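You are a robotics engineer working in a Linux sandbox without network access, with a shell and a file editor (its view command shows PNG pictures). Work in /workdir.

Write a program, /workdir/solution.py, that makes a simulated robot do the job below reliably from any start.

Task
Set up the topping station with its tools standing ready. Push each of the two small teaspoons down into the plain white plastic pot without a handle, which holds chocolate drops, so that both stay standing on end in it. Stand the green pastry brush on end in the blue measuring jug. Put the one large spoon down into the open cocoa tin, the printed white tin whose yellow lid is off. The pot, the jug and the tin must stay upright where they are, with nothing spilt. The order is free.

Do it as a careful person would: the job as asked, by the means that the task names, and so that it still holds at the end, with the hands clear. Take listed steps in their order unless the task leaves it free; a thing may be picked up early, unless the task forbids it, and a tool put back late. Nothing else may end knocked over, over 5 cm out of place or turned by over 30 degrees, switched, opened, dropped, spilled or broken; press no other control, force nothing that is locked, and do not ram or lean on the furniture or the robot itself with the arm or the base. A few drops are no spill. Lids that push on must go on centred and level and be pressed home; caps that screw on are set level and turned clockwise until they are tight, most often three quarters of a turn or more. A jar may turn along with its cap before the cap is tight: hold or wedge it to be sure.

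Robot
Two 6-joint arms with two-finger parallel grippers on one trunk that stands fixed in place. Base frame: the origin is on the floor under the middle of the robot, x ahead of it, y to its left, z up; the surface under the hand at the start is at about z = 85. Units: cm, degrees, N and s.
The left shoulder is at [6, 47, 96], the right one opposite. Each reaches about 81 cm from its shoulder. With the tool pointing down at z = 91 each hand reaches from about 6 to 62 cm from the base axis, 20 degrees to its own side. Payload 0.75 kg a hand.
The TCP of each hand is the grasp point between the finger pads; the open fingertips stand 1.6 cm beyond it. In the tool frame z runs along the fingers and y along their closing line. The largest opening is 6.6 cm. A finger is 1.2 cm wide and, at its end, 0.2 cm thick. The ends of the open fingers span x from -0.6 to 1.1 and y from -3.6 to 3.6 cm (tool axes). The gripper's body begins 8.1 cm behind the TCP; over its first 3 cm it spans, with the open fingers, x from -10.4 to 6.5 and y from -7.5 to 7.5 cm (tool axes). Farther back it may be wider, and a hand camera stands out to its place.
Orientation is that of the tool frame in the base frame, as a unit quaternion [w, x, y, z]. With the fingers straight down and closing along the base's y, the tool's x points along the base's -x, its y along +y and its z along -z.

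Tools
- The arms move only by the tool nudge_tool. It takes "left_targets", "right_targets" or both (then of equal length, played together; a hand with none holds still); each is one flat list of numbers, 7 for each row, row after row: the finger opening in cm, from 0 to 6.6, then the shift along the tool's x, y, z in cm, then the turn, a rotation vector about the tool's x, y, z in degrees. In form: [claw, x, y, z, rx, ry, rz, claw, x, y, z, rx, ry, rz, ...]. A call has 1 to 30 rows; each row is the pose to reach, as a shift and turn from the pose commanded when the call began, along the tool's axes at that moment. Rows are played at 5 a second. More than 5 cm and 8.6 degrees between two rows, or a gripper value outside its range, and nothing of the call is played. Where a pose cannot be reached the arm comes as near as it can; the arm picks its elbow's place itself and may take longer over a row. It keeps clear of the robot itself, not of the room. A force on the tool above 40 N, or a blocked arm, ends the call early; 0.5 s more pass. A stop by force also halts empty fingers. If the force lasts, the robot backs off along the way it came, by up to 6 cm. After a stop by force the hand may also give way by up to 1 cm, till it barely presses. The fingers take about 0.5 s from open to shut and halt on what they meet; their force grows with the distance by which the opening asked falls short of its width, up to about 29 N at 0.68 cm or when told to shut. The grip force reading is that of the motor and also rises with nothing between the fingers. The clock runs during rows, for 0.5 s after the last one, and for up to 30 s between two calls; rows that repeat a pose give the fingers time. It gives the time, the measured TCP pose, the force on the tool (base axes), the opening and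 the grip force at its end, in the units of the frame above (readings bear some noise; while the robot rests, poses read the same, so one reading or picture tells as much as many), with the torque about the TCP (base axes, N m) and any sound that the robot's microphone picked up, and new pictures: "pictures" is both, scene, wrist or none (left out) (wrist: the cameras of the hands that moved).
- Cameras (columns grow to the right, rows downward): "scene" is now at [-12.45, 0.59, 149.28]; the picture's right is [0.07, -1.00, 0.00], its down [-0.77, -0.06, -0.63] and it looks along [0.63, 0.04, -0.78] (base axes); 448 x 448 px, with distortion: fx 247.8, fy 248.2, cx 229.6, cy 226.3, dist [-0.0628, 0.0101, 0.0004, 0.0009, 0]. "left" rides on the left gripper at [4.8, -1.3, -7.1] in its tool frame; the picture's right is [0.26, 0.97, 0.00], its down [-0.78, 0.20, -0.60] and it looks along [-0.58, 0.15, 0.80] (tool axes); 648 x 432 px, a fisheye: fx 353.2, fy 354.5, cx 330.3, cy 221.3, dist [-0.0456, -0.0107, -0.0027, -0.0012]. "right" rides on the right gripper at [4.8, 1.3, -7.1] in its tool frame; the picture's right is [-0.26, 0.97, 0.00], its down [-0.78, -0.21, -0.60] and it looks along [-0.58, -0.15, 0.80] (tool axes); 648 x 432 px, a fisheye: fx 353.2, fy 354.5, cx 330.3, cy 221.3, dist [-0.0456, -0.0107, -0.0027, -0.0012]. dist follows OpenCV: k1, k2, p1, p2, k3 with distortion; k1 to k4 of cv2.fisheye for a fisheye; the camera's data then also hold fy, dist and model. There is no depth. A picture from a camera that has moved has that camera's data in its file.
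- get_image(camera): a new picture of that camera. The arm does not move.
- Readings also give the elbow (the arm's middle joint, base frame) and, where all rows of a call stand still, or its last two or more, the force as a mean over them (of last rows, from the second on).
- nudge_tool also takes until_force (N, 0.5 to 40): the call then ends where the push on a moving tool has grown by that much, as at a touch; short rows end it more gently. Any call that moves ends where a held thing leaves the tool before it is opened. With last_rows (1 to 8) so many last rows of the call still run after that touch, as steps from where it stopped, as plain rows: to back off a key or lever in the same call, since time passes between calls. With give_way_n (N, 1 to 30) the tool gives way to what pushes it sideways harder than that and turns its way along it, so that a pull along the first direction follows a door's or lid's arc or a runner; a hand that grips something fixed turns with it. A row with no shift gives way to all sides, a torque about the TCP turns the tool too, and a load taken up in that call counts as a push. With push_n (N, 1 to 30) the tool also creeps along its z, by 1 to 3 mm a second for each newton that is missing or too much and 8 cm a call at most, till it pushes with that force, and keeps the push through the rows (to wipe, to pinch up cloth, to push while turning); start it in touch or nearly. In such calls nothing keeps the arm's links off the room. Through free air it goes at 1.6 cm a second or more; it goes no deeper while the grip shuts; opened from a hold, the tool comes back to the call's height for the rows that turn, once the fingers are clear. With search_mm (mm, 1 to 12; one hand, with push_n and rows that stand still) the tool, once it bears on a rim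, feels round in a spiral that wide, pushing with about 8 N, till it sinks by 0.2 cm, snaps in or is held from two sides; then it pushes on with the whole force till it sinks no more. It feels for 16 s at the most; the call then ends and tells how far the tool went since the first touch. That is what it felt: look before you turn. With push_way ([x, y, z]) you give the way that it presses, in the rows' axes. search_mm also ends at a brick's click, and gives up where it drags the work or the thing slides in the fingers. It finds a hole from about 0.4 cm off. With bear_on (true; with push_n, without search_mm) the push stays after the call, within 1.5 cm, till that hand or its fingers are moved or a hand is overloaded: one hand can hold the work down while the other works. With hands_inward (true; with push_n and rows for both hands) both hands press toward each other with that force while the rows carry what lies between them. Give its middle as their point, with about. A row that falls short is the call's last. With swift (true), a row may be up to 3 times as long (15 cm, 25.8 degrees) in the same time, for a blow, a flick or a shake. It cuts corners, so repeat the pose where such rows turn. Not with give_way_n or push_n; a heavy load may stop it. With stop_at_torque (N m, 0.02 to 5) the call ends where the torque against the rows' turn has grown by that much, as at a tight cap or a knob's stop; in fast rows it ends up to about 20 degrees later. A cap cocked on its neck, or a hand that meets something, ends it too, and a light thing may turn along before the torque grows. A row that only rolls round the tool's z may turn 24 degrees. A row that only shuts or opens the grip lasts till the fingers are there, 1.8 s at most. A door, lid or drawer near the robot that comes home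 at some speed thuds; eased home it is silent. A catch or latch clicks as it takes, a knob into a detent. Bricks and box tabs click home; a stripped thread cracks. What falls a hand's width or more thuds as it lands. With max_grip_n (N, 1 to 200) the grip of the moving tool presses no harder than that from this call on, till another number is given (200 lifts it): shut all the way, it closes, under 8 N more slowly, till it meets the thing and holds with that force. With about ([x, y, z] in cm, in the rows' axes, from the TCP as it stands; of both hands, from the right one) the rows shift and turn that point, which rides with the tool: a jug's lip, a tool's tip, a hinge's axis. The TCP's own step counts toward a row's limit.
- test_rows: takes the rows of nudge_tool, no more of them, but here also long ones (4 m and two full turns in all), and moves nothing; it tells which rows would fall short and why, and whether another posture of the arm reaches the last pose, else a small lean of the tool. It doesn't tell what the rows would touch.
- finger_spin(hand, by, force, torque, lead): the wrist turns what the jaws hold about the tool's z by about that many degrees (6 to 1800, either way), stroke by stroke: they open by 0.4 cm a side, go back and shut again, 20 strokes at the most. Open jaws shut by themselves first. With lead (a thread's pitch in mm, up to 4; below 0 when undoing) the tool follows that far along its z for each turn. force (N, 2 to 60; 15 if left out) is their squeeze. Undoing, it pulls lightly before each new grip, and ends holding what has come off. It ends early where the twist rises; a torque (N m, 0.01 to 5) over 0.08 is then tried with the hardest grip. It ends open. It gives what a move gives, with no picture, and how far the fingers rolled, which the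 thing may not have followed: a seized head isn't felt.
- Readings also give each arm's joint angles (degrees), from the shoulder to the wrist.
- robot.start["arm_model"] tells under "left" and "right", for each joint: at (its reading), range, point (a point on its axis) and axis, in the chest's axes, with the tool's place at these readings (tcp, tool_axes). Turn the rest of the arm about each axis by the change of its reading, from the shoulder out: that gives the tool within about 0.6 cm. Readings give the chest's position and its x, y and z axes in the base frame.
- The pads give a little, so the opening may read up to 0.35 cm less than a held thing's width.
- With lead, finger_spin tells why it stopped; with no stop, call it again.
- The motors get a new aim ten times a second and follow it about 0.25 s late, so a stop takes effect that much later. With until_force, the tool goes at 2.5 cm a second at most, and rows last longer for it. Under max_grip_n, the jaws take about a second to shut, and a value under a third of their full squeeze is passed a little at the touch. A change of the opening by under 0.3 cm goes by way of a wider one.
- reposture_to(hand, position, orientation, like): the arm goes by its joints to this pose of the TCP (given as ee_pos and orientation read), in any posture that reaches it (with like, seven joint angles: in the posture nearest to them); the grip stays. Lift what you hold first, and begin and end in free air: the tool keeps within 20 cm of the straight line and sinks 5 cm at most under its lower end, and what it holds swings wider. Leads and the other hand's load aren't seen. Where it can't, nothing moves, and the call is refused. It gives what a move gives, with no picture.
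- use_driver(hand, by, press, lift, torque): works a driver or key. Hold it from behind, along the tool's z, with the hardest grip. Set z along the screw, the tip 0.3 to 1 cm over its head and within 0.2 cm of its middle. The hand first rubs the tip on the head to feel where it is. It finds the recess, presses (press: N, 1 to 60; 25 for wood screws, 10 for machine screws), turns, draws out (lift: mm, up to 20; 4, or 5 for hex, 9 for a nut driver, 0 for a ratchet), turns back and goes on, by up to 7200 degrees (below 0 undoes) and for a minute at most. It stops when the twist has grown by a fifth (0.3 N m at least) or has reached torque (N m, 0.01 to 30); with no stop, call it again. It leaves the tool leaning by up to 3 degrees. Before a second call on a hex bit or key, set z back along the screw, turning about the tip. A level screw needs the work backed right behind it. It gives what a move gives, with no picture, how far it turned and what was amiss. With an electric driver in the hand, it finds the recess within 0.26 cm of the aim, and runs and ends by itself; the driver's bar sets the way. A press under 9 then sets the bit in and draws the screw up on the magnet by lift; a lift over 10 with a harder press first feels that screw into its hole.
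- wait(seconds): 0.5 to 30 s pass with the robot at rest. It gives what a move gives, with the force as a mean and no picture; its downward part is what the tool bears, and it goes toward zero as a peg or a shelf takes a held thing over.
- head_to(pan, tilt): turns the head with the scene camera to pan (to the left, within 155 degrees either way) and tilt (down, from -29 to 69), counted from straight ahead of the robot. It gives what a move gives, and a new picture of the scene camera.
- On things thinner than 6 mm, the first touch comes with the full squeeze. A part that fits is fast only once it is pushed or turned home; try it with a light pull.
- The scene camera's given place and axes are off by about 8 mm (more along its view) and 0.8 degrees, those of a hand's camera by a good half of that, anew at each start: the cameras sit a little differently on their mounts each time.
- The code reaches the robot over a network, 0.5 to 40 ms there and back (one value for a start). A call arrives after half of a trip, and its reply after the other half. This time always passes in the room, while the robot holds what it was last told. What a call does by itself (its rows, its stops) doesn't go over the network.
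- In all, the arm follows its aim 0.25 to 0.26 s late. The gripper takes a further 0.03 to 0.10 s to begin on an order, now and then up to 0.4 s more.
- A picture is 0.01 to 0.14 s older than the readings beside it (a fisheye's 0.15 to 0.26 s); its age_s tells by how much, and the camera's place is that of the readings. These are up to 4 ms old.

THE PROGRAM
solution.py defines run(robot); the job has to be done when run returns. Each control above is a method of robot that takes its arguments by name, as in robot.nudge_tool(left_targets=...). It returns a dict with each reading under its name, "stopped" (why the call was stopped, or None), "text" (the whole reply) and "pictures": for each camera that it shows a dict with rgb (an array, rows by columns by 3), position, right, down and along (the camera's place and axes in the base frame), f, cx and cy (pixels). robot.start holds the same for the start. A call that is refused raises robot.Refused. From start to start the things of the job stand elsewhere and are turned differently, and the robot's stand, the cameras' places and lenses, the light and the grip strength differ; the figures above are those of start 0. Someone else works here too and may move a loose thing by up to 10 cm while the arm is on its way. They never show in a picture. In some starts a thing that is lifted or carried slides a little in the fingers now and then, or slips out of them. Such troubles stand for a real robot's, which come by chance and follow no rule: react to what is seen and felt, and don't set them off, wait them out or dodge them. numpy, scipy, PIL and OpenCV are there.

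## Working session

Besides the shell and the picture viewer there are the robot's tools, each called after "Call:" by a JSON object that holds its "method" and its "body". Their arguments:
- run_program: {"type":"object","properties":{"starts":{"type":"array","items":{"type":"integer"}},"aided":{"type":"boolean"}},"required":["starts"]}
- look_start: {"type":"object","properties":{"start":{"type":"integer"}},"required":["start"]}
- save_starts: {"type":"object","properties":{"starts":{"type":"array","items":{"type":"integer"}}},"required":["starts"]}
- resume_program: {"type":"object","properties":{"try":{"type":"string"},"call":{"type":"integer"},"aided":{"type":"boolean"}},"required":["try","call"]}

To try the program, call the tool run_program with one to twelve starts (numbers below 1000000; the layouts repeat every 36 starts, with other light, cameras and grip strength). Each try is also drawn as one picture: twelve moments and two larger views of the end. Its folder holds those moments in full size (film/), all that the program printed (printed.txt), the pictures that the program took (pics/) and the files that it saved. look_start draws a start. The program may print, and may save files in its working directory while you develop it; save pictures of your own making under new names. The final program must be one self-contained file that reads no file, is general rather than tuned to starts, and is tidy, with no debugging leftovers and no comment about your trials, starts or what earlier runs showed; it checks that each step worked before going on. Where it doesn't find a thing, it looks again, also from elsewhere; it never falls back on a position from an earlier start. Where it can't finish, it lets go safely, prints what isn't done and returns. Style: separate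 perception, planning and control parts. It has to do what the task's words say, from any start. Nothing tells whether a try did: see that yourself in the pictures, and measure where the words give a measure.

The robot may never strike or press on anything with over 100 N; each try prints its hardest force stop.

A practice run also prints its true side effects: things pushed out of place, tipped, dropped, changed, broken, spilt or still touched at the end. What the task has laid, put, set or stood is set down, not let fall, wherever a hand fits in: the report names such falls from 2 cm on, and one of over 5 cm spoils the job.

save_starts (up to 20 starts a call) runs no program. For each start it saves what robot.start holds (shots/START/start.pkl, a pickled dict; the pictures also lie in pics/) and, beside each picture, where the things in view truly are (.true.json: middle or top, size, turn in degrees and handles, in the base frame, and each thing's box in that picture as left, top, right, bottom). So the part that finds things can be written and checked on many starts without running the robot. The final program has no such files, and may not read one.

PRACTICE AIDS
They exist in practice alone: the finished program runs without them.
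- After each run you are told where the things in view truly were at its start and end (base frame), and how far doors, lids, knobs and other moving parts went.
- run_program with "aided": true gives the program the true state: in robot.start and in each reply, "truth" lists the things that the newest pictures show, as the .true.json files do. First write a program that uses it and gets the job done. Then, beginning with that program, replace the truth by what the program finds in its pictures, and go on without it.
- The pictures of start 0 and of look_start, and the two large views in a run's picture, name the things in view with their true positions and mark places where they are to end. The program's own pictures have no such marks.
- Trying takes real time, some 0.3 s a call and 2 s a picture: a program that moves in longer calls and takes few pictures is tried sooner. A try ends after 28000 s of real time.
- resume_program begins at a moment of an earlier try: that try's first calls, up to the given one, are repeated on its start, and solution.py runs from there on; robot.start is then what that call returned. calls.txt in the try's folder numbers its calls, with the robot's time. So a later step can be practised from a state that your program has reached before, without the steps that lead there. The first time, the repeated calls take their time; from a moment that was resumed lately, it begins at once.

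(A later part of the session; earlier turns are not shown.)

```bash
cd /workdir; cat src/20_arm.py src/21_plan.py
```

```text
# ======================================================================================
# Planning: the arm, its body and the room
# ======================================================================================

class Kinematics:
    """A six-joint arm with a spherical wrist. Angles count as on the right arm, the wrist bent down."""
    JOINTS = [0, 1, 3, 4, 5, 6]

    def __init__(self, model, chest):
        points, axes = np.array(model["point"]), np.array(model["axis"])
        upper, fore, hand = points[3] - points[1], points[5] - points[3], model["tcp"] - points[5]
        self.shoulder = points[1] + chest
        self.lengths = norm(np.array([upper, fore, hand]))
        self.crook = float(np.degrees(np.arctan2(np.cross(UP, upper) @ axes[1], upper[2])) - model["at"][1])
        self.signs = np.sign([axes[0, 2], 1, 1, axes[4] @ fore, 1, axes[6] @ hand])
        self.limits = np.array(model["range"])[self.JOINTS].T

    def angles(self, reading):
        return np.array(reading)[self.JOINTS] * self.signs

    def links(self, q):
        """The elbow, the wrist and the tool's pose."""
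        waist = turn_z(q[..., 0])
        elbow = self.shoulder + (waist @ turn_y(q[..., 1] + self.crook))[..., 2] * self.lengths[0]
        fore = waist @ turn_y(q[..., 1] + q[..., 2])
        wrist = elbow + fore[..., 2] * self.lengths[1]
        R = fore @ turn_z(q[..., 3]) @ turn_y(q[..., 4]) @ turn_z(q[..., 5])
        return elbow, wrist, Pose(wrist + R[..., 2] * self.lengths[2], R)

    def tool(self, q):
        return self.links(q)[2]

    def solve(self, tool):
        """Joint angles for tool poses, and their ease: 1 far from all limits, below 0 out of reach."""
        upper, fore, hand = self.lengths
        w = tool.p - tool.R[..., 2] * hand - self.shoulder
        bend = np.arccos(np.clip((norm(w) ** 2 - upper ** 2 - fore ** 2) / (2 * upper * fore), -1, 1))
        lean = np.arctan2(norm(w[..., :2]), w[..., 2]) - np.arctan2(fore * np.sin(bend), upper + fore * np.cos(bend))
        q1, q2, q3 = bearing(w), np.degrees(lean) - self.crook, np.degrees(bend) + self.crook
        M = transposed(turn_z(q1) @ turn_y(q2 + q3)) @ tool.R
        q = vector(q1, q2, q3, bearing(M[..., 2]), np.degrees(np.arccos(np.clip(M[..., 2, 2], -1, 1))),
                   np.degrees(np.arctan2(M[..., 2, 1], -M[..., 2, 0])))
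        to_limit = np.minimum(q - self.limits[0], self.limits[1] - q).min(-1)
        ease = np.min([(upper + fore - 0.8 - norm(w)) / 4.6, (to_limit - 3) / 14, (q[..., 4] - 8) / 18,
                       (100 - np.abs(q1)) / 10, (norm(w[..., :2]) - 6) / 6], 0)
        return q, np.minimum(ease, 1)


HAND_BALLS = np.array(
    [(x, y, -9.6, 2.0) for x in (-1.5, 1.5) for y in (-6.2, -3.0, 3.0, 6.2)]
    + [(5.3, 0, -8.3, 2.4), (-9.2, 0, -12.3, 2.9), (-5.5, 0, -13.3, 2.6),
       (0, 0, -11.5, 3.8), (0, 0, -16.0, 4.2), (0, 0, -20.0, 4.5)])
FINGER_BALLS = np.array([(0.25, 0.1, 1.1, 0.62), (0.2, 0.3, -0.2, 1.05), (0.1, 0.7, -2.1, 1.6),
                         (-1.0, 1.3, -4.2, 1.45), (1.0, 1.3, -4.2, 1.45),
                         (-1.5, 1.7, -6.1, 1.6), (1.5, 1.7, -6.1, 1.6)])


def finger_balls(opening):
    return np.concatenate([(FINGER_BALLS + [0, opening / 2, 0, 0]) * [1, side, 1, 1] for side in (-1, 1)])


def utensil_balls(kind, pose):
    along = np.linspace(0.5, kind.length - 0.8, 8)
    return np.c_[pose.points(kind.spine(along)), kind.half_width(along) + 0.4]


def body_balls(kinematics, q, carried):
    """Centres and radii of balls that cover an arm; 'carried' are further balls in the tool frame."""
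    elbow, wrist, tool = kinematics.links(q)
    t = np.linspace(0, 1, 6)[1:, None]
    local = np.concatenate([carried, HAND_BALLS])
    centres = [tool.points(local[:, :3]), wrist[..., None, :] + (elbow - wrist)[..., None, :] * t,
               elbow[..., None, :] + (kinematics.shoulder - elbow)[..., None, :] * t[:3]]
    return np.concatenate(centres, -2), np.concatenate([local[:, 3], np.full(8, 4.6)])


def vessel_columns(vessel):
    """Upright cylinders that cover a vessel, as rows of x, y, radius, bottom and top."""
    top = vessel.mouth[2]
    columns = [(*vessel.foot[:2], vessel.kind.rim_radius + 0.1, TABLE, top)]
    for way in heading(np.array(vessel.handle_bearings)):
        columns += [(*(vessel.foot + out * way)[:2], 1.4, TABLE + 4, top) for out in (-5.6, 7.0, 9.0)]
    return np.array(columns)


def leaning_columns(vessel):
    """Cylinders that cover the handles that stand out of a vessel, whichever way they lean."""
    return np.reshape([(*vessel.foot[:2], vessel.kind.rim_radius + 0.5 * (one.kind.length - vessel.kind.height),
                        vessel.mouth[2], TABLE + one.kind.length + 1) for one in vessel.holds], (-1, 5))


def column_gaps(columns, centres):
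    """The distance from each point to the nearest column."""
    gaps = np.full(centres.shape[:-1], 99.0)
    for x, y, radius, bottom, top in columns:
        out = np.hypot(centres[..., 0] - x, centres[..., 1] - y) - radius
        over = np.maximum(centres[..., 2] - top, bottom - centres[..., 2])
        gaps = np.minimum(gaps, np.hypot(np.maximum(out, 0), np.maximum(over, 0)) + np.minimum(np.maximum(out, over), 0))
    return gaps


def wall_gaps(vessel, centres):
    """The distance from each point to the wall of a vessel."""
    out = norm((centres - vessel.foot)[..., :2]) - vessel.kind.rim_radius + 0.1
    return np.hypot(out, np.maximum(centres[..., 2] - vessel.mouth[2], 0)) - 0.1


def ball_gaps(balls, centres):
    """The distance from each point to the nearest ball."""
    gaps = np.full(centres.shape[:-1], 99.0)
    for centre, radius in zip(*balls):
        gaps = np.minimum(gaps, norm(centres - centre) - radius)
    return gaps


@dataclass
class Room:
    """What an arm must keep clear of: columns, the other arm, and low things anywhere on the table."""
    columns: np.ndarray
    other_arm: tuple
    watched: Vessel = None      # does not count as hiding itself
    LOW_THINGS = 6.0
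    ARM_GAP = 3.0

    def without(self, vessel):
        own = np.concatenate([vessel_columns(vessel), leaning_columns(vessel)])
        return Room(self.columns[norm(self.columns[:, None] - own).min(1) > 0], self.other_arm)

    def clearance(self, centres, radii, floor=TABLE + LOW_THINGS):
        gaps = np.minimum(column_gaps(self.columns, centres), centres[..., 2] - floor)
        return (np.minimum(gaps, ball_gaps(self.other_arm, centres) - self.ARM_GAP) - radii).min(-1)


def strain(ease):
    """The cost of an ease or a clearance given as a share of the comfortable one."""
    return np.where(ease > 0, 4 * (1 - np.clip(ease, 0, 1)) ** 2, np.inf)


def plan_path(kinematics, room, carried, start, goal):
    """Joint waypoints from start to goal that keep clear of the room, or None."""
    rng = np.random.default_rng(0)
    ends = np.array([start, goal])
    end_gaps = room.clearance(*body_balls(kinematics, ends, carried))
    end_balls = body_balls(kinematics, ends, carried)[0]
    t = np.linspace(0, 1, 15)[:-1, None]

    def costs(vias):
        knots = np.concatenate([np.tile(start, (len(vias), 1, 1)), vias, np.tile(goal, (len(vias), 1, 1))], 1)
        legs = np.diff(knots, axis=1)
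        q = (knots[:, :-1, None] + legs[:, :, None] * t).reshape(len(vias), -1, 6)
        centres, radii = body_balls(kinematics, q, carried)
        away = norm(centres[..., None, :, :] - end_balls).max(-1)
        wanted = np.minimum((end_gaps + 0.25 * away).min(-1) - 0.3, 4.0)
        lack = np.maximum(wanted - room.clearance(centres, radii), 0).max(-1)
        return norm(legs * [2, 2, 1.5, 0.5, 0.8, 0.4]).sum(-1) + 150 * lack, lack

    low = np.maximum(kinematics.limits[0] + 4, [-100, -70, 30, -180, 12, -180])
    high = kinematics.limits[1] - 4
    best = start + np.outer((1 / 3, 2 / 3), goal - start)
    cost, lack = (value[0] for value in costs(best[None]))
    for spread in (1.0, 1.0, 0.5, 0.5, 0.25, 1.5, 1.0, 0.5, 0.25, 0.12):
        if lack == 0:
            break
        noise = rng.normal(size=(90, 2, 6)) * [14, 16, 18, 25, 22, 30] * spread * rng.uniform(0.3, 1.2, (90, 1, 1))
        near_ends = ends + (best - ends) * rng.uniform(0, 1.2, (90, 2, 1))
        vias = np.clip(np.where(rng.random((90, 1, 1)) < 0.5, best, near_ends) + noise, low, high)
        tried, lacks = costs(vias)
        if tried.min() < cost:
            best, cost, lack = vias[tried.argmin()], tried.min(), lacks[tried.argmin()]
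    return np.array([*best, goal]) if lack < 1.5 else None


# ======================================================================================
# Planning: grasps, standing places and viewpoints
# ======================================================================================

HOVER = 5.5
LOW = 2.6
LIFT = 11.0
OVER_RIM = 4.5
RELEASE = 1.6
RELAY_COST = 4.0


def grasp_pose(hold, side, tilt):
    """The tool in the frame of a lying utensil: tilted towards its head, the fingertips on the table.

    With side 1 the camera is on the side of the head, with -1 on that of the handle's end.
    """
    cos, sin = np.cos(np.radians(tilt)), np.sin(np.radians(tilt))
    x, z = side * vector(cos, 0, sin), vector(sin, 0, -cos)
    R = np.stack([x, np.cross(z, x), z], -1)
    lowest = vector(np.mean(FINGERTIP_X) - 0.55 * side * np.sign(tilt), 0, FINGERTIP_Z)
    middle = vector(np.mean(FINGERTIP_X), 0, FINGERTIP_Z)
    return Pose(vector(hold - (R @ middle)[0], 0, -(R @ lowest)[2]), R)


def end_in_view(tool):
    """How far the handle's end lies inside the hand camera's view, for a tool in a utensil's frame."""
    return 2.4 - tool.inverse().p[0]


def approach(grasp, height):
    """The tool over a grasp, drawn back so far that its camera sees the handle's end."""
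    over = grasp.shifted(UP * height)
    return over.shifted([np.clip(end_in_view(over), -5, 0), 0, 0])


def way_costs(kinematics, tools, clearance):
    """The strain of going through each row of tool poses."""
    q, ease = kinematics.solve(tools)
    costs = strain(ease.min(-1)) + strain(2 - np.abs(np.diff(q, axis=1)).max((1, 2)) / 30)
    able = np.isfinite(costs)
    if able.any():
        costs[able] += 1.5 * strain(clearance(q[able]).min(-1))
    return costs


def lying_costs(kinematics, room, kind, grasp, poses):
    """The strain of taking up, or laying down, a utensil that lies in each of the poses."""
    def clearance(q):
        return (room.clearance(*body_balls(kinematics, q, finger_balls(kind.opening)), 0) - 0.3) / 3.7

    way = [approach(grasp, HOVER), approach(grasp, LOW), grasp, grasp.shifted(UP * HOVER), grasp.shifted(UP * LIFT)]
    return way_costs(kinematics, poses[:, None] @ Pose(np.array([one.p for one in way]), grasp.R), clearance)


def standing_poses(kind, vessel):
    """Poses of a utensil with its tip on the vessel's floor, and the ways in which they lean.

    It stands off the middle and leans outwards, so that it comes to rest on the nearest rim, nearly upright.
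    """
    facing, side, lean = grid(np.arange(0, 360, 8), np.arange(0, 360, 30), kind.leans).T
    out = heading(facing + side)
    chord = angle_between(kind.spine(kind.length) - kind.spine(0), (1, 0, 0))
    R = turn(np.cross(UP, out) * lean[:, None]) @ turn_z(facing) @ turn_y(90 + chord)
    aside = kind.aside * (1 - 0.2 * np.abs(np.sin(np.radians(side))))
    tips = vessel.foot + out * aside[:, None] + UP * vessel.kind.floor
    return Pose(tips - rotated(R, kind.spine(kind.length)), R), out


def entry_shift(vessel, tip):
    """From where a tip stands in a vessel to where it is held before it goes in: over the mouth, nearly in its middle."""
    return (vessel.foot - tip) * [0.7, 0.7, 0] + UP * (vessel.kind.height + OVER_RIM)


def plan_stand(kinematics, room, load, vessel, eye, near=None):
    """The best pose in the vessel for a held utensil, and its cost.

    It should rather lean away from the hand, and the first teaspoon to one side, out of the second one's way.
    The hand should not hide it from the eye, and should rather stay near the given pose.
    """
    kind = load.kind
    poses, out = standing_poses(kind, vessel)
    tools = poses @ load.pose.inverse()
    pointing = bearing(tools.R[..., 2])
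    best = 80 if kind is TEASPOON and not vessel.holds else 0
    costs = ((np.abs(wrapped(bearing(out) - pointing)) - best) / (70 if best else 200)) ** 2
    costs += 1.5 * np.maximum(1 - np.abs(wrapped(pointing - bearing(vessel.foot - eye))) / 35, 0)
    if near is not None:
        costs += (norm(rotvec_of(near.R.T @ tools.R)) / 10) ** 2
    standing = [other.shifted(vessel.foot) for other in vessel.holds]
    for other in standing:
        apart = norm(poses.points(kind.spine(np.array([2, kind.head])))[..., None, :2] - other.spine()[:, :2])
        costs += strain((apart.min((1, 2)) - 1.8) / 2.0)
    handles = [(*point[:2], 0.9, point[2] - 1, point[2] + 0.5) for other in standing for point in other.spine()]
    narrows, around = np.reshape([*vessel_columns(vessel)[1:], *handles], (-1, 5)), room.without(vessel)
    fingers = finger_balls(2 * kind.half_width(kind.hold) + RELEASE)

    def clearance(q):
        centres, radii = body_balls(kinematics, q, fingers)
        walls, others = wall_gaps(vessel, centres) - radii, column_gaps(narrows, centres) - radii
        return np.min([(walls[..., :len(fingers)].min(-1) + 0.8) / 1.4, (walls[..., len(fingers):].min(-1) - 0.2) / 1.8,
                       (others.min(-1) + 0.2) / 1.8, (around.clearance(centres, radii, TABLE + 1) - 0.8) / 3.2], 0)

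    shifts = entry_shift(vessel, poses.point(kind.spine(kind.length)))[:, None] * np.linspace(0, 1, 4)[:, None]
    costs += way_costs(kinematics, tools[:, None].shifted(shifts), clearance)
    return poses[np.argmin(costs)], costs.min()


@dataclass
class Plan:
    """Which hand takes a utensil and how. With 'relay' it first lays it down there, to take it anew."""
    cost: float
    hand: str
    grasp: Pose
    relay: Pose = None

    def likeness(self, other):
        return (self.hand == other.hand) / (1 + norm(rotvec_of(self.grasp.R.T @ other.grasp.R)) / 20)


def plan_pick(arms, rooms, utensil, vessel, eye, bare_poses, failed):
    """The easiest way to get a lying utensil into its vessel, or None. It shuns plans like the failed ones."""
    kind = utensil.kind
    ways = []
    for hand, side, tilt in itertools.product(HANDS, (1, -1), kind.tilts):
        grasp = grasp_pose(kind.hold, side, tilt)
        ways.append((hand, grasp, plan_stand(arms[hand], rooms[hand], Utensil(kind, grasp.inverse()), vessel, eye)[1]))

    def lying(hand, grasp, poses):
        return lying_costs(arms[hand], rooms[hand], kind, grasp, poses) + angle_between(grasp.R[:, 2], -UP) / 100

    def rank(plan):
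        return plan.cost + sum(3 * plan.likeness(other) for other in failed)

    plans = [Plan(lying(hand, grasp, utensil.pose[None])[0] + stand, hand, grasp) for hand, grasp, stand in ways]
    if min(map(rank, plans)) > RELAY_COST + min(stand for _, _, stand in ways) and len(bare_poses.p):
        onward = np.min([lying(hand, grasp, bare_poses) + stand for hand, grasp, stand in ways if stand < np.inf]
                        or [np.inf], 0)
        onward += RELAY_COST + norm(bare_poses.p - utensil.pose.p) / 100
        holds = np.minimum(kind.hold * np.array([1.0, 1.6, 2.3]), 0.54 * kind.length)
        picks = []
        for hand, side, tilt, hold in itertools.product(HANDS, (1, -1), steps(36, 12), holds):
            grasp = grasp_pose(hold, side, tilt)
            picks.append(Plan(lying(hand, grasp, utensil.pose[None])[0] + abs(hold - holds[1]) / 8, hand, grasp))
        for pick in sorted(picks, key=rank)[:10]:
            total = pick.cost + lying(pick.hand, pick.grasp, bare_poses) + onward
            plans.append(replace(pick, cost=total.min(), relay=bare_poses[np.argmin(total)]))
    best = min(plans, key=rank)
    return best if np.isfinite(best.cost) else None


def plan_view(kinematics, room, sight, points, distances, elevations, liking):
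    """Joint angles from which a hand's camera sees the points well, or None.

    'sight' is a view of that camera in the tool's frame; 'liking' adds costs for angles and camera places.
    """
    aim = unit(vector(np.mean(FINGERTIP_X) + 1.0, 0, FINGERTIP_Z) - sight.pose.p)
    across = unit(np.cross(aim, (1, 0, 0)))
    rows = grid(np.arange(0, 360, 15), elevations, np.arange(0, 360, 20), distances)
    rays = turn_z(rows[:, 0]) @ turn_y(90 + rows[:, 1]) @ turn_z(rows[:, 2])
    R = rays @ np.array([np.cross(across, aim), across, aim])
    eyes = (points.min(0) + points.max(0)) / 2 - rays[..., 2] * rows[:, 3:]
    tools = Pose(eyes - R @ sight.pose.p, R)
    q, ease = kinematics.solve(tools)
    shown = cv2.erode(sight.free, np.ones((41, 41)))[sight.pixels(tools.inverse().points(points))].mean(-1)
    costs = strain(ease) + 10 * (1 - shown) + liking(q, eyes) + rows[:, 3] / 10
    few = np.argsort(costs)[:1500]
    lines = points + (eyes[few, None, None] - points) * np.linspace(0.1, 0.9, 12)[:, None, None]
    screens = room.without(room.watched).columns if room.watched else room.columns
    hidden = (np.minimum(column_gaps(screens, lines), ball_gaps(room.other_arm, lines)) < 0.5).any(1).mean(-1)
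    clearance = room.clearance(*body_balls(kinematics, q[few], finger_balls(FULL_OPENING)))
    costs = costs[few] + 10 * hidden + strain((clearance - 2) / 4)
    return q[few[np.argmin(costs)]] if np.isfinite(costs.min()) else None
```

```bash
cd /workdir; cat src/30_control.py src/14_table.py src/13_held.py
```

```text
# ======================================================================================
# Control: moving the soft arms
# ======================================================================================

class Trouble(Exception):
    """A step did not work; the job looks anew and tries again."""


class Moved(Trouble):
    """A vessel no longer stands where the step was planned for."""


class Link:
    """The robot with its newest readings."""

    def __init__(self, robot):
        self.robot = robot
        self.readings = dict(robot.start)

    def call(self, name, **arguments):
        try:
            reply = getattr(self.robot, name)(**arguments)
        except self.robot.Refused as refusal:
            raise Trouble(f"{name} was refused: {refusal}") from refusal
        self.readings.update(reply)
        return reply

    def picture(self, camera):
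        return self.call("get_image", camera=camera)["pictures"][camera]


def subdivided(kinematics, knots, step, swing):
    """Joint knots with more between them, so that the tool goes at most 'step' cm and 'swing' degrees."""
    path = [knots[0]]
    for a, b in zip(knots, knots[1:]):
        t = np.linspace(0, 1, 9)[:, None]
        tools = kinematics.tool(a + (b - a) * t)
        turned = norm(rotvec_of(transposed(tools.R[:-1]) @ tools.R[1:]))
        need = 8 * max(norm(np.diff(tools.p, axis=0)).max() / step, turned.max() / swing, np.abs(b - a).max() / 90)
        path += list(a + (b - a) * np.linspace(0, 1, int(need) + 2)[1:, None])


class Arm:
    """One arm. Each joint trails its command by its friction, which the commands make up for."""

    def __init__(self, link, hand):
        self.link, self.hand = link, hand
        self.kinematics = Kinematics(link.readings["arm_model"][hand], np.array(link.readings["chest position"]))
        self.ways = np.zeros(6)
        self.command = self.q - self.trail(self.q, self.ways)
        self.claw = FULL_OPENING
        self.load = None        # the held utensil, in the tool frame
        self.grasp = None       # how it was taken from the table
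        self.mount_errors = []
        self.sight = self.set_right(View(link.readings["pictures"][hand]))
        self.sight.pose = self.tool.inverse() @ self.sight.pose

    @property
    def q(self):
        return self.kinematics.angles(self.link.readings[self.hand + "_joint angles"])

    @property
    def tool(self):
        return self.kinematics.tool(self.q)

    @property
    def opening(self):
        return self.link.readings[self.hand + "_opening"]

    def carried(self):
        """Balls that cover the fingers and what they hold, in the tool frame."""
        fingers = finger_balls(self.opening)
        return np.concatenate([fingers, utensil_balls(self.load.kind, self.load.pose)]) if self.load else fingers

    def balls(self):
        return body_balls(self.kinematics, self.q, self.carried())

    def trail(self, q, ways):
        """The reading less the command, for joints that last moved in the given ways (1 or -1)."""
        elbow, wrist, tool = self.kinematics.links(q)
        out = heading(q[0])
        load = ((elbow - self.kinematics.shoulder) @ out + 0.5 * (wrist - elbow) @ out + 0.15 * (tool.p - wrist) @ out) / 30
        middle = np.array([0, 0.2 + 1.0 * load, 0.43, 0, 0.1, 0])
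        friction = np.array([0.14, 0.45 + 0.6 * abs(load), 0.33, 0.16, 0.2, 0.25])
        return middle - friction * ways

    def follow(self, knots, step=3.5, learn=True, start=None):
        """Moves through joint knots. With 'start', goes on from that aim, as when pressing on something."""
        before = self.q
        path = subdivided(self.kinematics, [before if start is None else start, *knots], step, 2.1 * step)
        commands, reached = [self.command], path[0].copy()
        moved = np.zeros(6)
        for i, q in enumerate(path[1:], 1):
            ahead = path[min(i + 1, len(path) - 1)] - reached
            ways = np.where(np.abs(ahead) > 0.15, np.sign(ahead), self.ways)
            if (ways != self.ways).any():
                commands.append(reached - self.trail(reached, ways))
            aim = np.where(ways * (q - reached) > 0, q, reached)
            moved = np.where(ways != self.ways, 0, moved) + np.abs(aim - reached)
            self.ways, reached = ways, aim
            commands.append(reached - self.trail(reached, ways))
        commands = np.clip(commands, self.kinematics.limits[0] + 0.5, self.kinematics.limits[1] - 0.5)
        self.play([*subdivided(self.kinematics, commands, 4.7, 8.2)[1:], commands[-1]])
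        if learn:
            miss = self.q - self.command - self.trail(self.q, self.ways)
            self.command = self.command + np.where(moved > 0.25, 0.8, 0.4) * miss

    def play(self, commands, **options):
        """Plays joint commands as rows of the tool."""
        for i in range(0, len(commands), 30):
            chunk = np.array(commands[i:i + 30])
            relative = self.kinematics.tool(self.command).inverse() @ self.kinematics.tool(chunk)
            rows = np.c_[np.full(len(chunk), self.claw), relative.p, rotvec_of(relative.R)]
            reply = self.link.call("nudge_tool", **{self.hand + "_targets": rows.ravel().tolist()}, **options)
            self.command = chunk[-1]
            if reply["stopped"] or np.abs(self.q - self.command).max() > 12:
                self.ways, self.command = np.zeros(6), self.q
                raise Trouble(f"the {self.hand} arm was stopped: {reply['stopped']}")

    def grip(self, claw, **options):
        self.claw = claw
        self.play([self.command] * 2, **options)

    def let_go(self):
        self.grip(min(self.opening + RELEASE, FULL_OPENING))
        self.load = None

    def holds_something(self):
        return self.load is not None and self.opening > 0.04

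    def check_load(self):
        if not self.holds_something():
            raise Trouble(f"the {self.load.kind.name} is not in the hand")

    def load_guesses(self):
        """How the utensil may lie in the fingers. A handle that reads thin has rolled on its edge, to either side."""
        load, kind = self.load, self.load.kind
        if kind is BRUSH or self.opening > 0.85 * kind.half_width(kind.hold):
            return [load]
        return [load.rolled(angle) for angle in ((0, 180) if abs(load.pose.R[1, 2]) > 0.7 else (90, -90))]

    def fingertip_height(self):
        return self.tool.point(vector(np.mean(FINGERTIP_X) + np.array([-0.55, 0.55]), 0, FINGERTIP_Z))[:, 2].min()

    def line(self, start, goal):
        """Joint knots along a straight line of the tool."""
        swing = rotvec_of(start.R.T @ goal.R)
        t = np.linspace(0, 1, int(norm(goal.p - start.p) / 1.5 + norm(swing) / 4) + 2)[1:, None]
        knots, ease = self.kinematics.solve(Pose(start.p + (goal.p - start.p) * t, start.R @ turn(swing * t)))
        if ease.min() < -0.15 or np.abs(np.diff(np.vstack([self.q, knots]), axis=0)).max() > 60:
            raise Trouble(f"the {self.hand} hand cannot go straight there")
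        return knots

    def slide_to(self, goal, step=1.5, within=0.25):
        """Goes straight to a pose through free air and corrects until it is there."""
        for _ in range(3):
            self.follow(self.line(self.tool, goal), step)
            if norm(self.tool.p - goal.p) < within:
                return
        if norm(self.tool.p - goal.p) > 1.5:
            raise Trouble(f"the {self.hand} hand was held up on its way")

    def rise(self, height):
        """Goes straight up by that height, or by as much of it as the arm reaches."""
        heights = np.linspace(0, height, 12)
        reached = np.minimum.accumulate(self.kinematics.solve(self.tool.shifted(np.outer(heights, UP)))[1]) > -0.15
        if reached[1]:
            self.slide_to(self.tool.shifted(UP * heights[reached][-1]), within=1.0)

    def press(self, way, most, lag=0.45, step=0.3, keep=0.2):
        """Creeps along a way until the hand falls behind by 'lag' cm, and eases that to 'keep' cm.

        Tells whether it met something.
        """
        origin = self.tool
        aim, q = origin, self.q
        depths = np.linspace(0, most, int(np.ceil(most / step)) + 1)
        commands = [self.command]
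        for depth in depths[1:]:
            goal = origin.shifted(way * depth)
            knots = self.line(aim, goal)
            self.follow(knots, 1.0, learn=False, start=q)
            aim, q = goal, knots[-1]
            commands.append(self.command)
            reached = (self.tool.p - origin.p) @ way
            if depth - reached > lag:
                self.play([[np.interp(reached + keep, depths[:len(commands)], joint) for joint in np.transpose(commands)]])
                return True
        return False

    def view(self):
        return self.set_right(View(self.link.picture(self.hand)))

    def set_right(self, view):
        """Corrects the place of the hand's camera by the fingers in its picture, and masks them."""
        tool = self.tool
        if self.opening > FULL_OPENING - 0.1 and len(self.mount_errors) < 5:
            error = camera_mount_error(view, tool)
            self.mount_errors += [] if error is None else [error]
        if self.mount_errors:
            view.pose = view.pose.shifted(tool.R @ np.median(self.mount_errors, 0))
        for side in (-1, 1):
            view.hide(tool.point(finger_body(side, self.opening)), 5 if self.mount_errors else 20)
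        return view


# ======================================================================================
# Perception: what is on the table
# ======================================================================================

def table_area(xs, ys, step):
    return grid(np.arange(*xs, step), np.arange(*ys, step), (TABLE,))


def area_around(point, reach, step):
    return grid(point[0] + steps(reach, step), point[1] + steps(reach, step), (TABLE,))


def find_front_edge(view):
    """A frame on the table's front edge, with x towards the table's middle."""
    line = vector(0, np.linspace(-45, 45, 46), 0)

    def frames(rows):
        return Pose(vector(rows[:, 0], 0, TABLE), turn_z(rows[:, 1]))

    def score(rows):
        edge = frames(rows)
        support = view.support(view.edges.wider(1), edge.points(line), edge.R[:, None, :, 1])[0]
        grey, busy = ([view.mean_at(image, edge.points(line + (x, 0, 0))) for x in (1.8, -1.8)]
                      for image in (view.grey, view.edges.any))
        return support + np.clip(grey[0] - grey[1], -0.5, 0.5) - busy[0]

    tries = grid(np.arange(12, 38, 0.3), steps(20, 0.5))
    return frames(tries[[np.argmax(scores_of(score, tries))]])[0]


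class Table:
    """The things as the scene camera shows them, shifted by what the hands have found of its error."""
    SURE_VESSEL = 0.25

    def __init__(self):
        self.vessels = {}
        self.lying = []
        self.edge = None
        self.shift = np.zeros(3)
        self.weight = 0.5

    def correct(self, shift, weight):
        """Weighs in one more finding of the shift."""
        self.weight += weight
        change = (shift - self.shift) * [1, 1, 0] * weight / self.weight
        self.shift = self.shift + change
        self.edge = self.edge.shifted(change)
        self.vessels = {kind: one.shifted(change) for kind, one in self.vessels.items()}
        self.lying = [one.shifted(change) for one in self.lying]

    def inside(self, points):
        """How far points lie behind the table's front edge."""
        return self.edge.inverse().point(points)[..., 0]

    def columns(self, shift=0.0):
        """Cylinders that cover the vessels and what stands in them."""
        columns = [cover(vessel.shifted(shift)) for vessel in self.vessels.values()
                   for cover in (vessel_columns, leaning_columns)]
        return np.concatenate([np.zeros((0, 5)), *columns])

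    def seek_vessel(self, view, kind, area):
        for other in self.vessels.values():
            if other.kind is not kind:
                area = area[norm(area - other.foot) > kind.foot_radius + other.kind.foot_radius]
        return find_vessel(view, kind, area[self.inside(area) > 3], 1.0)

    def follow_vessel(self, view, known):
        """Where the view shows a known vessel; the known one itself if the view does not tell."""
        found = find_vessel(view, known.kind, area_around(known.foot, 1, 1.0), 1.0)
        if found.score < 0.8 * known.score:
            found = self.seek_vessel(view, known.kind, area_around(known.foot, 13, 1.0))
        shown = view.free[view.pixels(vessel_body(known))].mean()
        sure = shown > 0.6 and found.score > max(self.SURE_VESSEL, 0.7 * known.score)
        return replace(found, holds=known.holds) if sure else known

    def note_vessels(self, view):
        """Adds the vessels that the view shows, and follows the known ones."""
        for kind in VESSELS:
            if kind in self.vessels:
                self.vessels[kind] = self.follow_vessel(view, self.vessels[kind])
            else:
                found = self.seek_vessel(view, kind, table_area((30, 86), (-64, 56), 1.0))
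                if found.score > self.SURE_VESSEL:
                    self.vessels[kind] = found

    def any_vessel_moved(self, view):
        return any(norm(self.follow_vessel(view, known).foot - known.foot) > 3 for known in self.vessels.values())

    def utensils_in(self, view, kinds, area):
        """The utensils of the given kinds that lie with their heads in the area, the surest first."""
        view = view.copy()
        margin = 2.5 if view.fisheye else 0.6
        for vessel in self.vessels.values():
            view.hide(vessel_body(vessel), margin * view.scale_at(vessel.mouth))
        if not view.fisheye:
            view.hide(self.edge.points(grid((0.7, -12), np.linspace(-75, 75, 9), (0,))), 0)
        area = area[self.inside(area) > -margin]
        groups = [[kind for kind in (TEASPOON, SPOON)] if set(kinds) - {BRUSH} else [], [BRUSH] if BRUSH in kinds else []]
        found = [one for group in groups if group for one in find_utensils(view, group, area)]
        return sorted((one for one in found if self.inside(one.middle) > -margin), key=lambda one: -one.score)

    def candidate(self, kind, futile):
        """The likeliest lying utensil of a kind that was not looked for in vain."""
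        fresh = [one for one in self.lying if not any(other.kind is one.kind and overlap(one, other) for other in futile)]
        return max((one for one in fresh if one.kind is kind), key=lambda one: one.score, default=None)

    def bare_poses(self, kind):
        """Poses in which a utensil could lie clear of everything else."""
        rows = grid(np.arange(30, 50, 4), np.arange(-30, 31, 5), np.arange(0, 360, 20), (TABLE,))
        poses = flat_poses(rows, kind.length / 2)
        spines = poses.points(kind.spine(np.linspace(0, kind.length, 6)))
        bare = (column_gaps(self.columns(), spines).min(1) > 5) & (self.inside(spines).min(1) > 5)
        for other in self.lying:
            bare &= norm(spines[:, :, None] - other.spine()).min((1, 2)) > 4.5
        return poses[bare]


# ======================================================================================
# Perception: a utensil in the hand, over its vessel
# ======================================================================================

UNKNOWN_CHANGE = 0.2
SURE_HELD = 0.23


def change_map(view, before, place):
    """How surely each pixel differs from an earlier view, 0 to 1. The camera may have swayed a little."""
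    now, then = (cv2.GaussianBlur(one.light, (0, 0), 0.8 * view.blur) for one in (view, before))
    row, column = view.pixels(place)
    window = np.s_[max(row - 110, 0):row + 110, max(column - 110, 0):column + 110]
    alike = cv2.GaussianBlur(np.float32(np.abs(now - then).max(-1) < 0.4) * view.free, (0, 0), 4)[window] ** 4
    details = [(grey - cv2.GaussianBlur(grey, (0, 0), 3))[window] * alike for grey in (then.mean(-1), now.mean(-1))]

    def swayed(image, shift):
        return cv2.warpAffine(image, np.c_[np.eye(2), shift], image.shape[1::-1], borderMode=cv2.BORDER_REPLICATE)

    sway = climb(lambda shifts: -np.array([np.abs(swayed(details[0], shift) - details[1]).sum() for shift in shifts]),
                 (0, 0), (2, 2), 4)[0]
    then = swayed(then, sway)
    then += np.median((now - then)[window], (0, 1))
    near = cv2.getStructuringElement(cv2.MORPH_CROSS, (3, 3))
    change = np.maximum(np.maximum(now - cv2.dilate(then, near), cv2.erode(then, near) - now), 0).mean(-1)
    change /= change + 0.025 + 2 * np.median(np.abs(now - then)[window])
    change[(view.free & before.free) == 0] = UNKNOWN_CHANGE
    change[arm_mask(view, (then - now).mean(-1), view.scale_at(place))] = UNKNOWN_CHANGE
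    return change


def arm_mask(view, darkening, scale):
    """Where a black arm has come into the picture: large solid patches that have gone dark."""
    disc = cv2.getStructuringElement(cv2.MORPH_ELLIPSE, (2 * int(0.45 * scale) + 1,) * 2)
    solid = cv2.morphologyEx(np.uint8((darkening > 0.4) & (view.green < 0.3)), cv2.MORPH_OPEN, disc)
    _, labels, stats, _ = cv2.connectedComponentsWithStats(solid)
    large = (stats[:, cv2.CC_STAT_AREA] > 30 * scale ** 2)[labels] * solid
    return cv2.dilate(large, disc) > 0


def body_points(utensil, eye, along):
    """Points on a stretch of a utensil as it shows to an eye, and points beside it, in its own frame."""
    kind = utensil.kind
    sideways = unit(np.cross(utensil.pose.inverse().point(eye), (1, 0, 0)))
    width = kind.half_width(along)
    belly = np.maximum(0.33 * (width - 0.45), 0) * (kind is not BRUSH)
    middle = kind.spine(along) - np.outer(belly, UP)
    half = np.hypot(width * sideways[1], (belly + kind.thickness / 2) * sideways[2])[:, None]
    return (np.concatenate([middle + share * half * sideways for share in (-0.7, 0, 0.7)]),
            np.concatenate([middle + way * (half + 0.75) * sideways for way in (1, -1)]))


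def change_score(view, change, guess, body, beside):
    """Scores poses of a utensil by the change on it less that beside it, in a coarse or a fine way."""
    images = [cv2.GaussianBlur(change, (0, 0), spread * view.scale_at(guess.tip)) for spread in (0.07, 0.3)]

    def score(poses, coarse):
        return images[coarse][view.pixels(poses.points(body))].mean(-1) - images[coarse][view.pixels(poses.points(beside))].mean(-1)
    return score


def fit_hanging(view, before, guess, ways, reaches, lean_axis, most_lean):
    """Fits a held utensil by shifting it along two ways and leaning it about its head."""
    kind = guess.kind
    body, beside = body_points(guess, view.pose.p, np.r_[np.linspace(kind.hold + 1.5, kind.head - 2.5, 10),
                                                        np.linspace(kind.head - 2, kind.length - 0.3, 12)])
    beyond = kind.spine(kind.length) + grid((0.7, 1.1, 1.5), (-0.4, 0.4), (-0.4, 0.4))
    score = change_score(view, change_map(view, before, guess.middle), guess, body, np.concatenate([beside, beyond]))

    def poses(rows):
        R = turn(rows[:, 2:] * lean_axis) @ guess.pose.R
        return Pose(guess.at(kind.head) + rows[:, :2] @ ways - rotated(R, kind.spine(kind.head)), R)

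    def total(coarse):
        def scores(rows):
            tried = poses(rows)
            at_fingers = (tried.point(kind.spine(kind.hold)) - guess.at(kind.hold)) @ np.linalg.pinv(ways)
            return score(tried, coarse) - 0.1 * np.sum((at_fingers / reaches) ** 2, -1) - 0.05 * (rows[:, 2] / 20) ** 2
        return scores

    tries = grid(steps(reaches[0] + most_lean / 8, 0.4), steps(reaches[1], 0.4), steps(most_lean, 4))
    spans = np.array([0.3, 0.3, min(most_lean, 3)])
    starts = [climb(total(True), start, spans, 3)[0] for start in peaks(tries, scores_of(total(True), tries), 1.0, 4)]
    best = max((climb(total(False), start, spans) for start in starts), key=lambda fit: fit[1])[0]
    found = poses(best[None])
    return Utensil(kind, found[0], float(score(found, False)[0])), best


def fit_held(close_views, far_views, guess, closing):
    """Fits a held utensil to two pairs of views, each of now and of before it came. Gives both scores too.

    The close views give its lean, which is likeliest about the fingers' closing line, and its place but
    for the distance. The far views give that.
    """
    eye = close_views[0].pose.p
    ahead = unit((guess.middle - eye) * [1, 1, 0])
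    lean_axis = unit(ahead + 4 * (ahead @ closing) * closing * [1, 1, 0])
    close = fit_hanging(*close_views, guess, np.array([np.cross(ahead, UP), UP]), (4.5, 4.0), lean_axis, 32)[0]
    ray = unit(close.at(guess.kind.head) - eye)
    far, shift = fit_hanging(*far_views, close, np.array([ray, UP]), (5.0, 0.9), UP, 0)
    return close.shifted(shift[0] * ray), (close.score, far.score)


def fit_standing(view, before, vessel, guess):
    """Finds the handle of a utensil that was let go in a vessel, wherever it has come to lean."""
    kind = guess.kind
    body, beside = body_points(guess, view.pose.p, np.linspace(0.4, kind.length - vessel.kind.height + 1.5, 8))
    score = change_score(view, change_map(view, before, vessel.mouth), guess, body, beside)

    def poses(rows):
        tops = vessel.mouth + vector(rows[:, 0], rows[:, 1], 0)
        axis = np.cross(guess.pose.R[:, 0], unit(guess.tip - tops))
        R = turn(unit(axis) * angle_between(guess.pose.R[:, 0], guess.tip - tops)[:, None]) @ guess.pose.R
        return Pose(guess.tip - rotated(R, kind.spine(kind.length)), R)

    tries = grid(*[steps(vessel.kind.rim_radius + 0.5, 0.25)] * 2)
    scores = score(poses(tries), False) - 0.02 * angle_between(poses(tries).R[:, :, 0], guess.pose.R[:, 0]) / 5
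    return Utensil(kind, poses(tries)[np.argmax(scores)], float(scores.max()))
```

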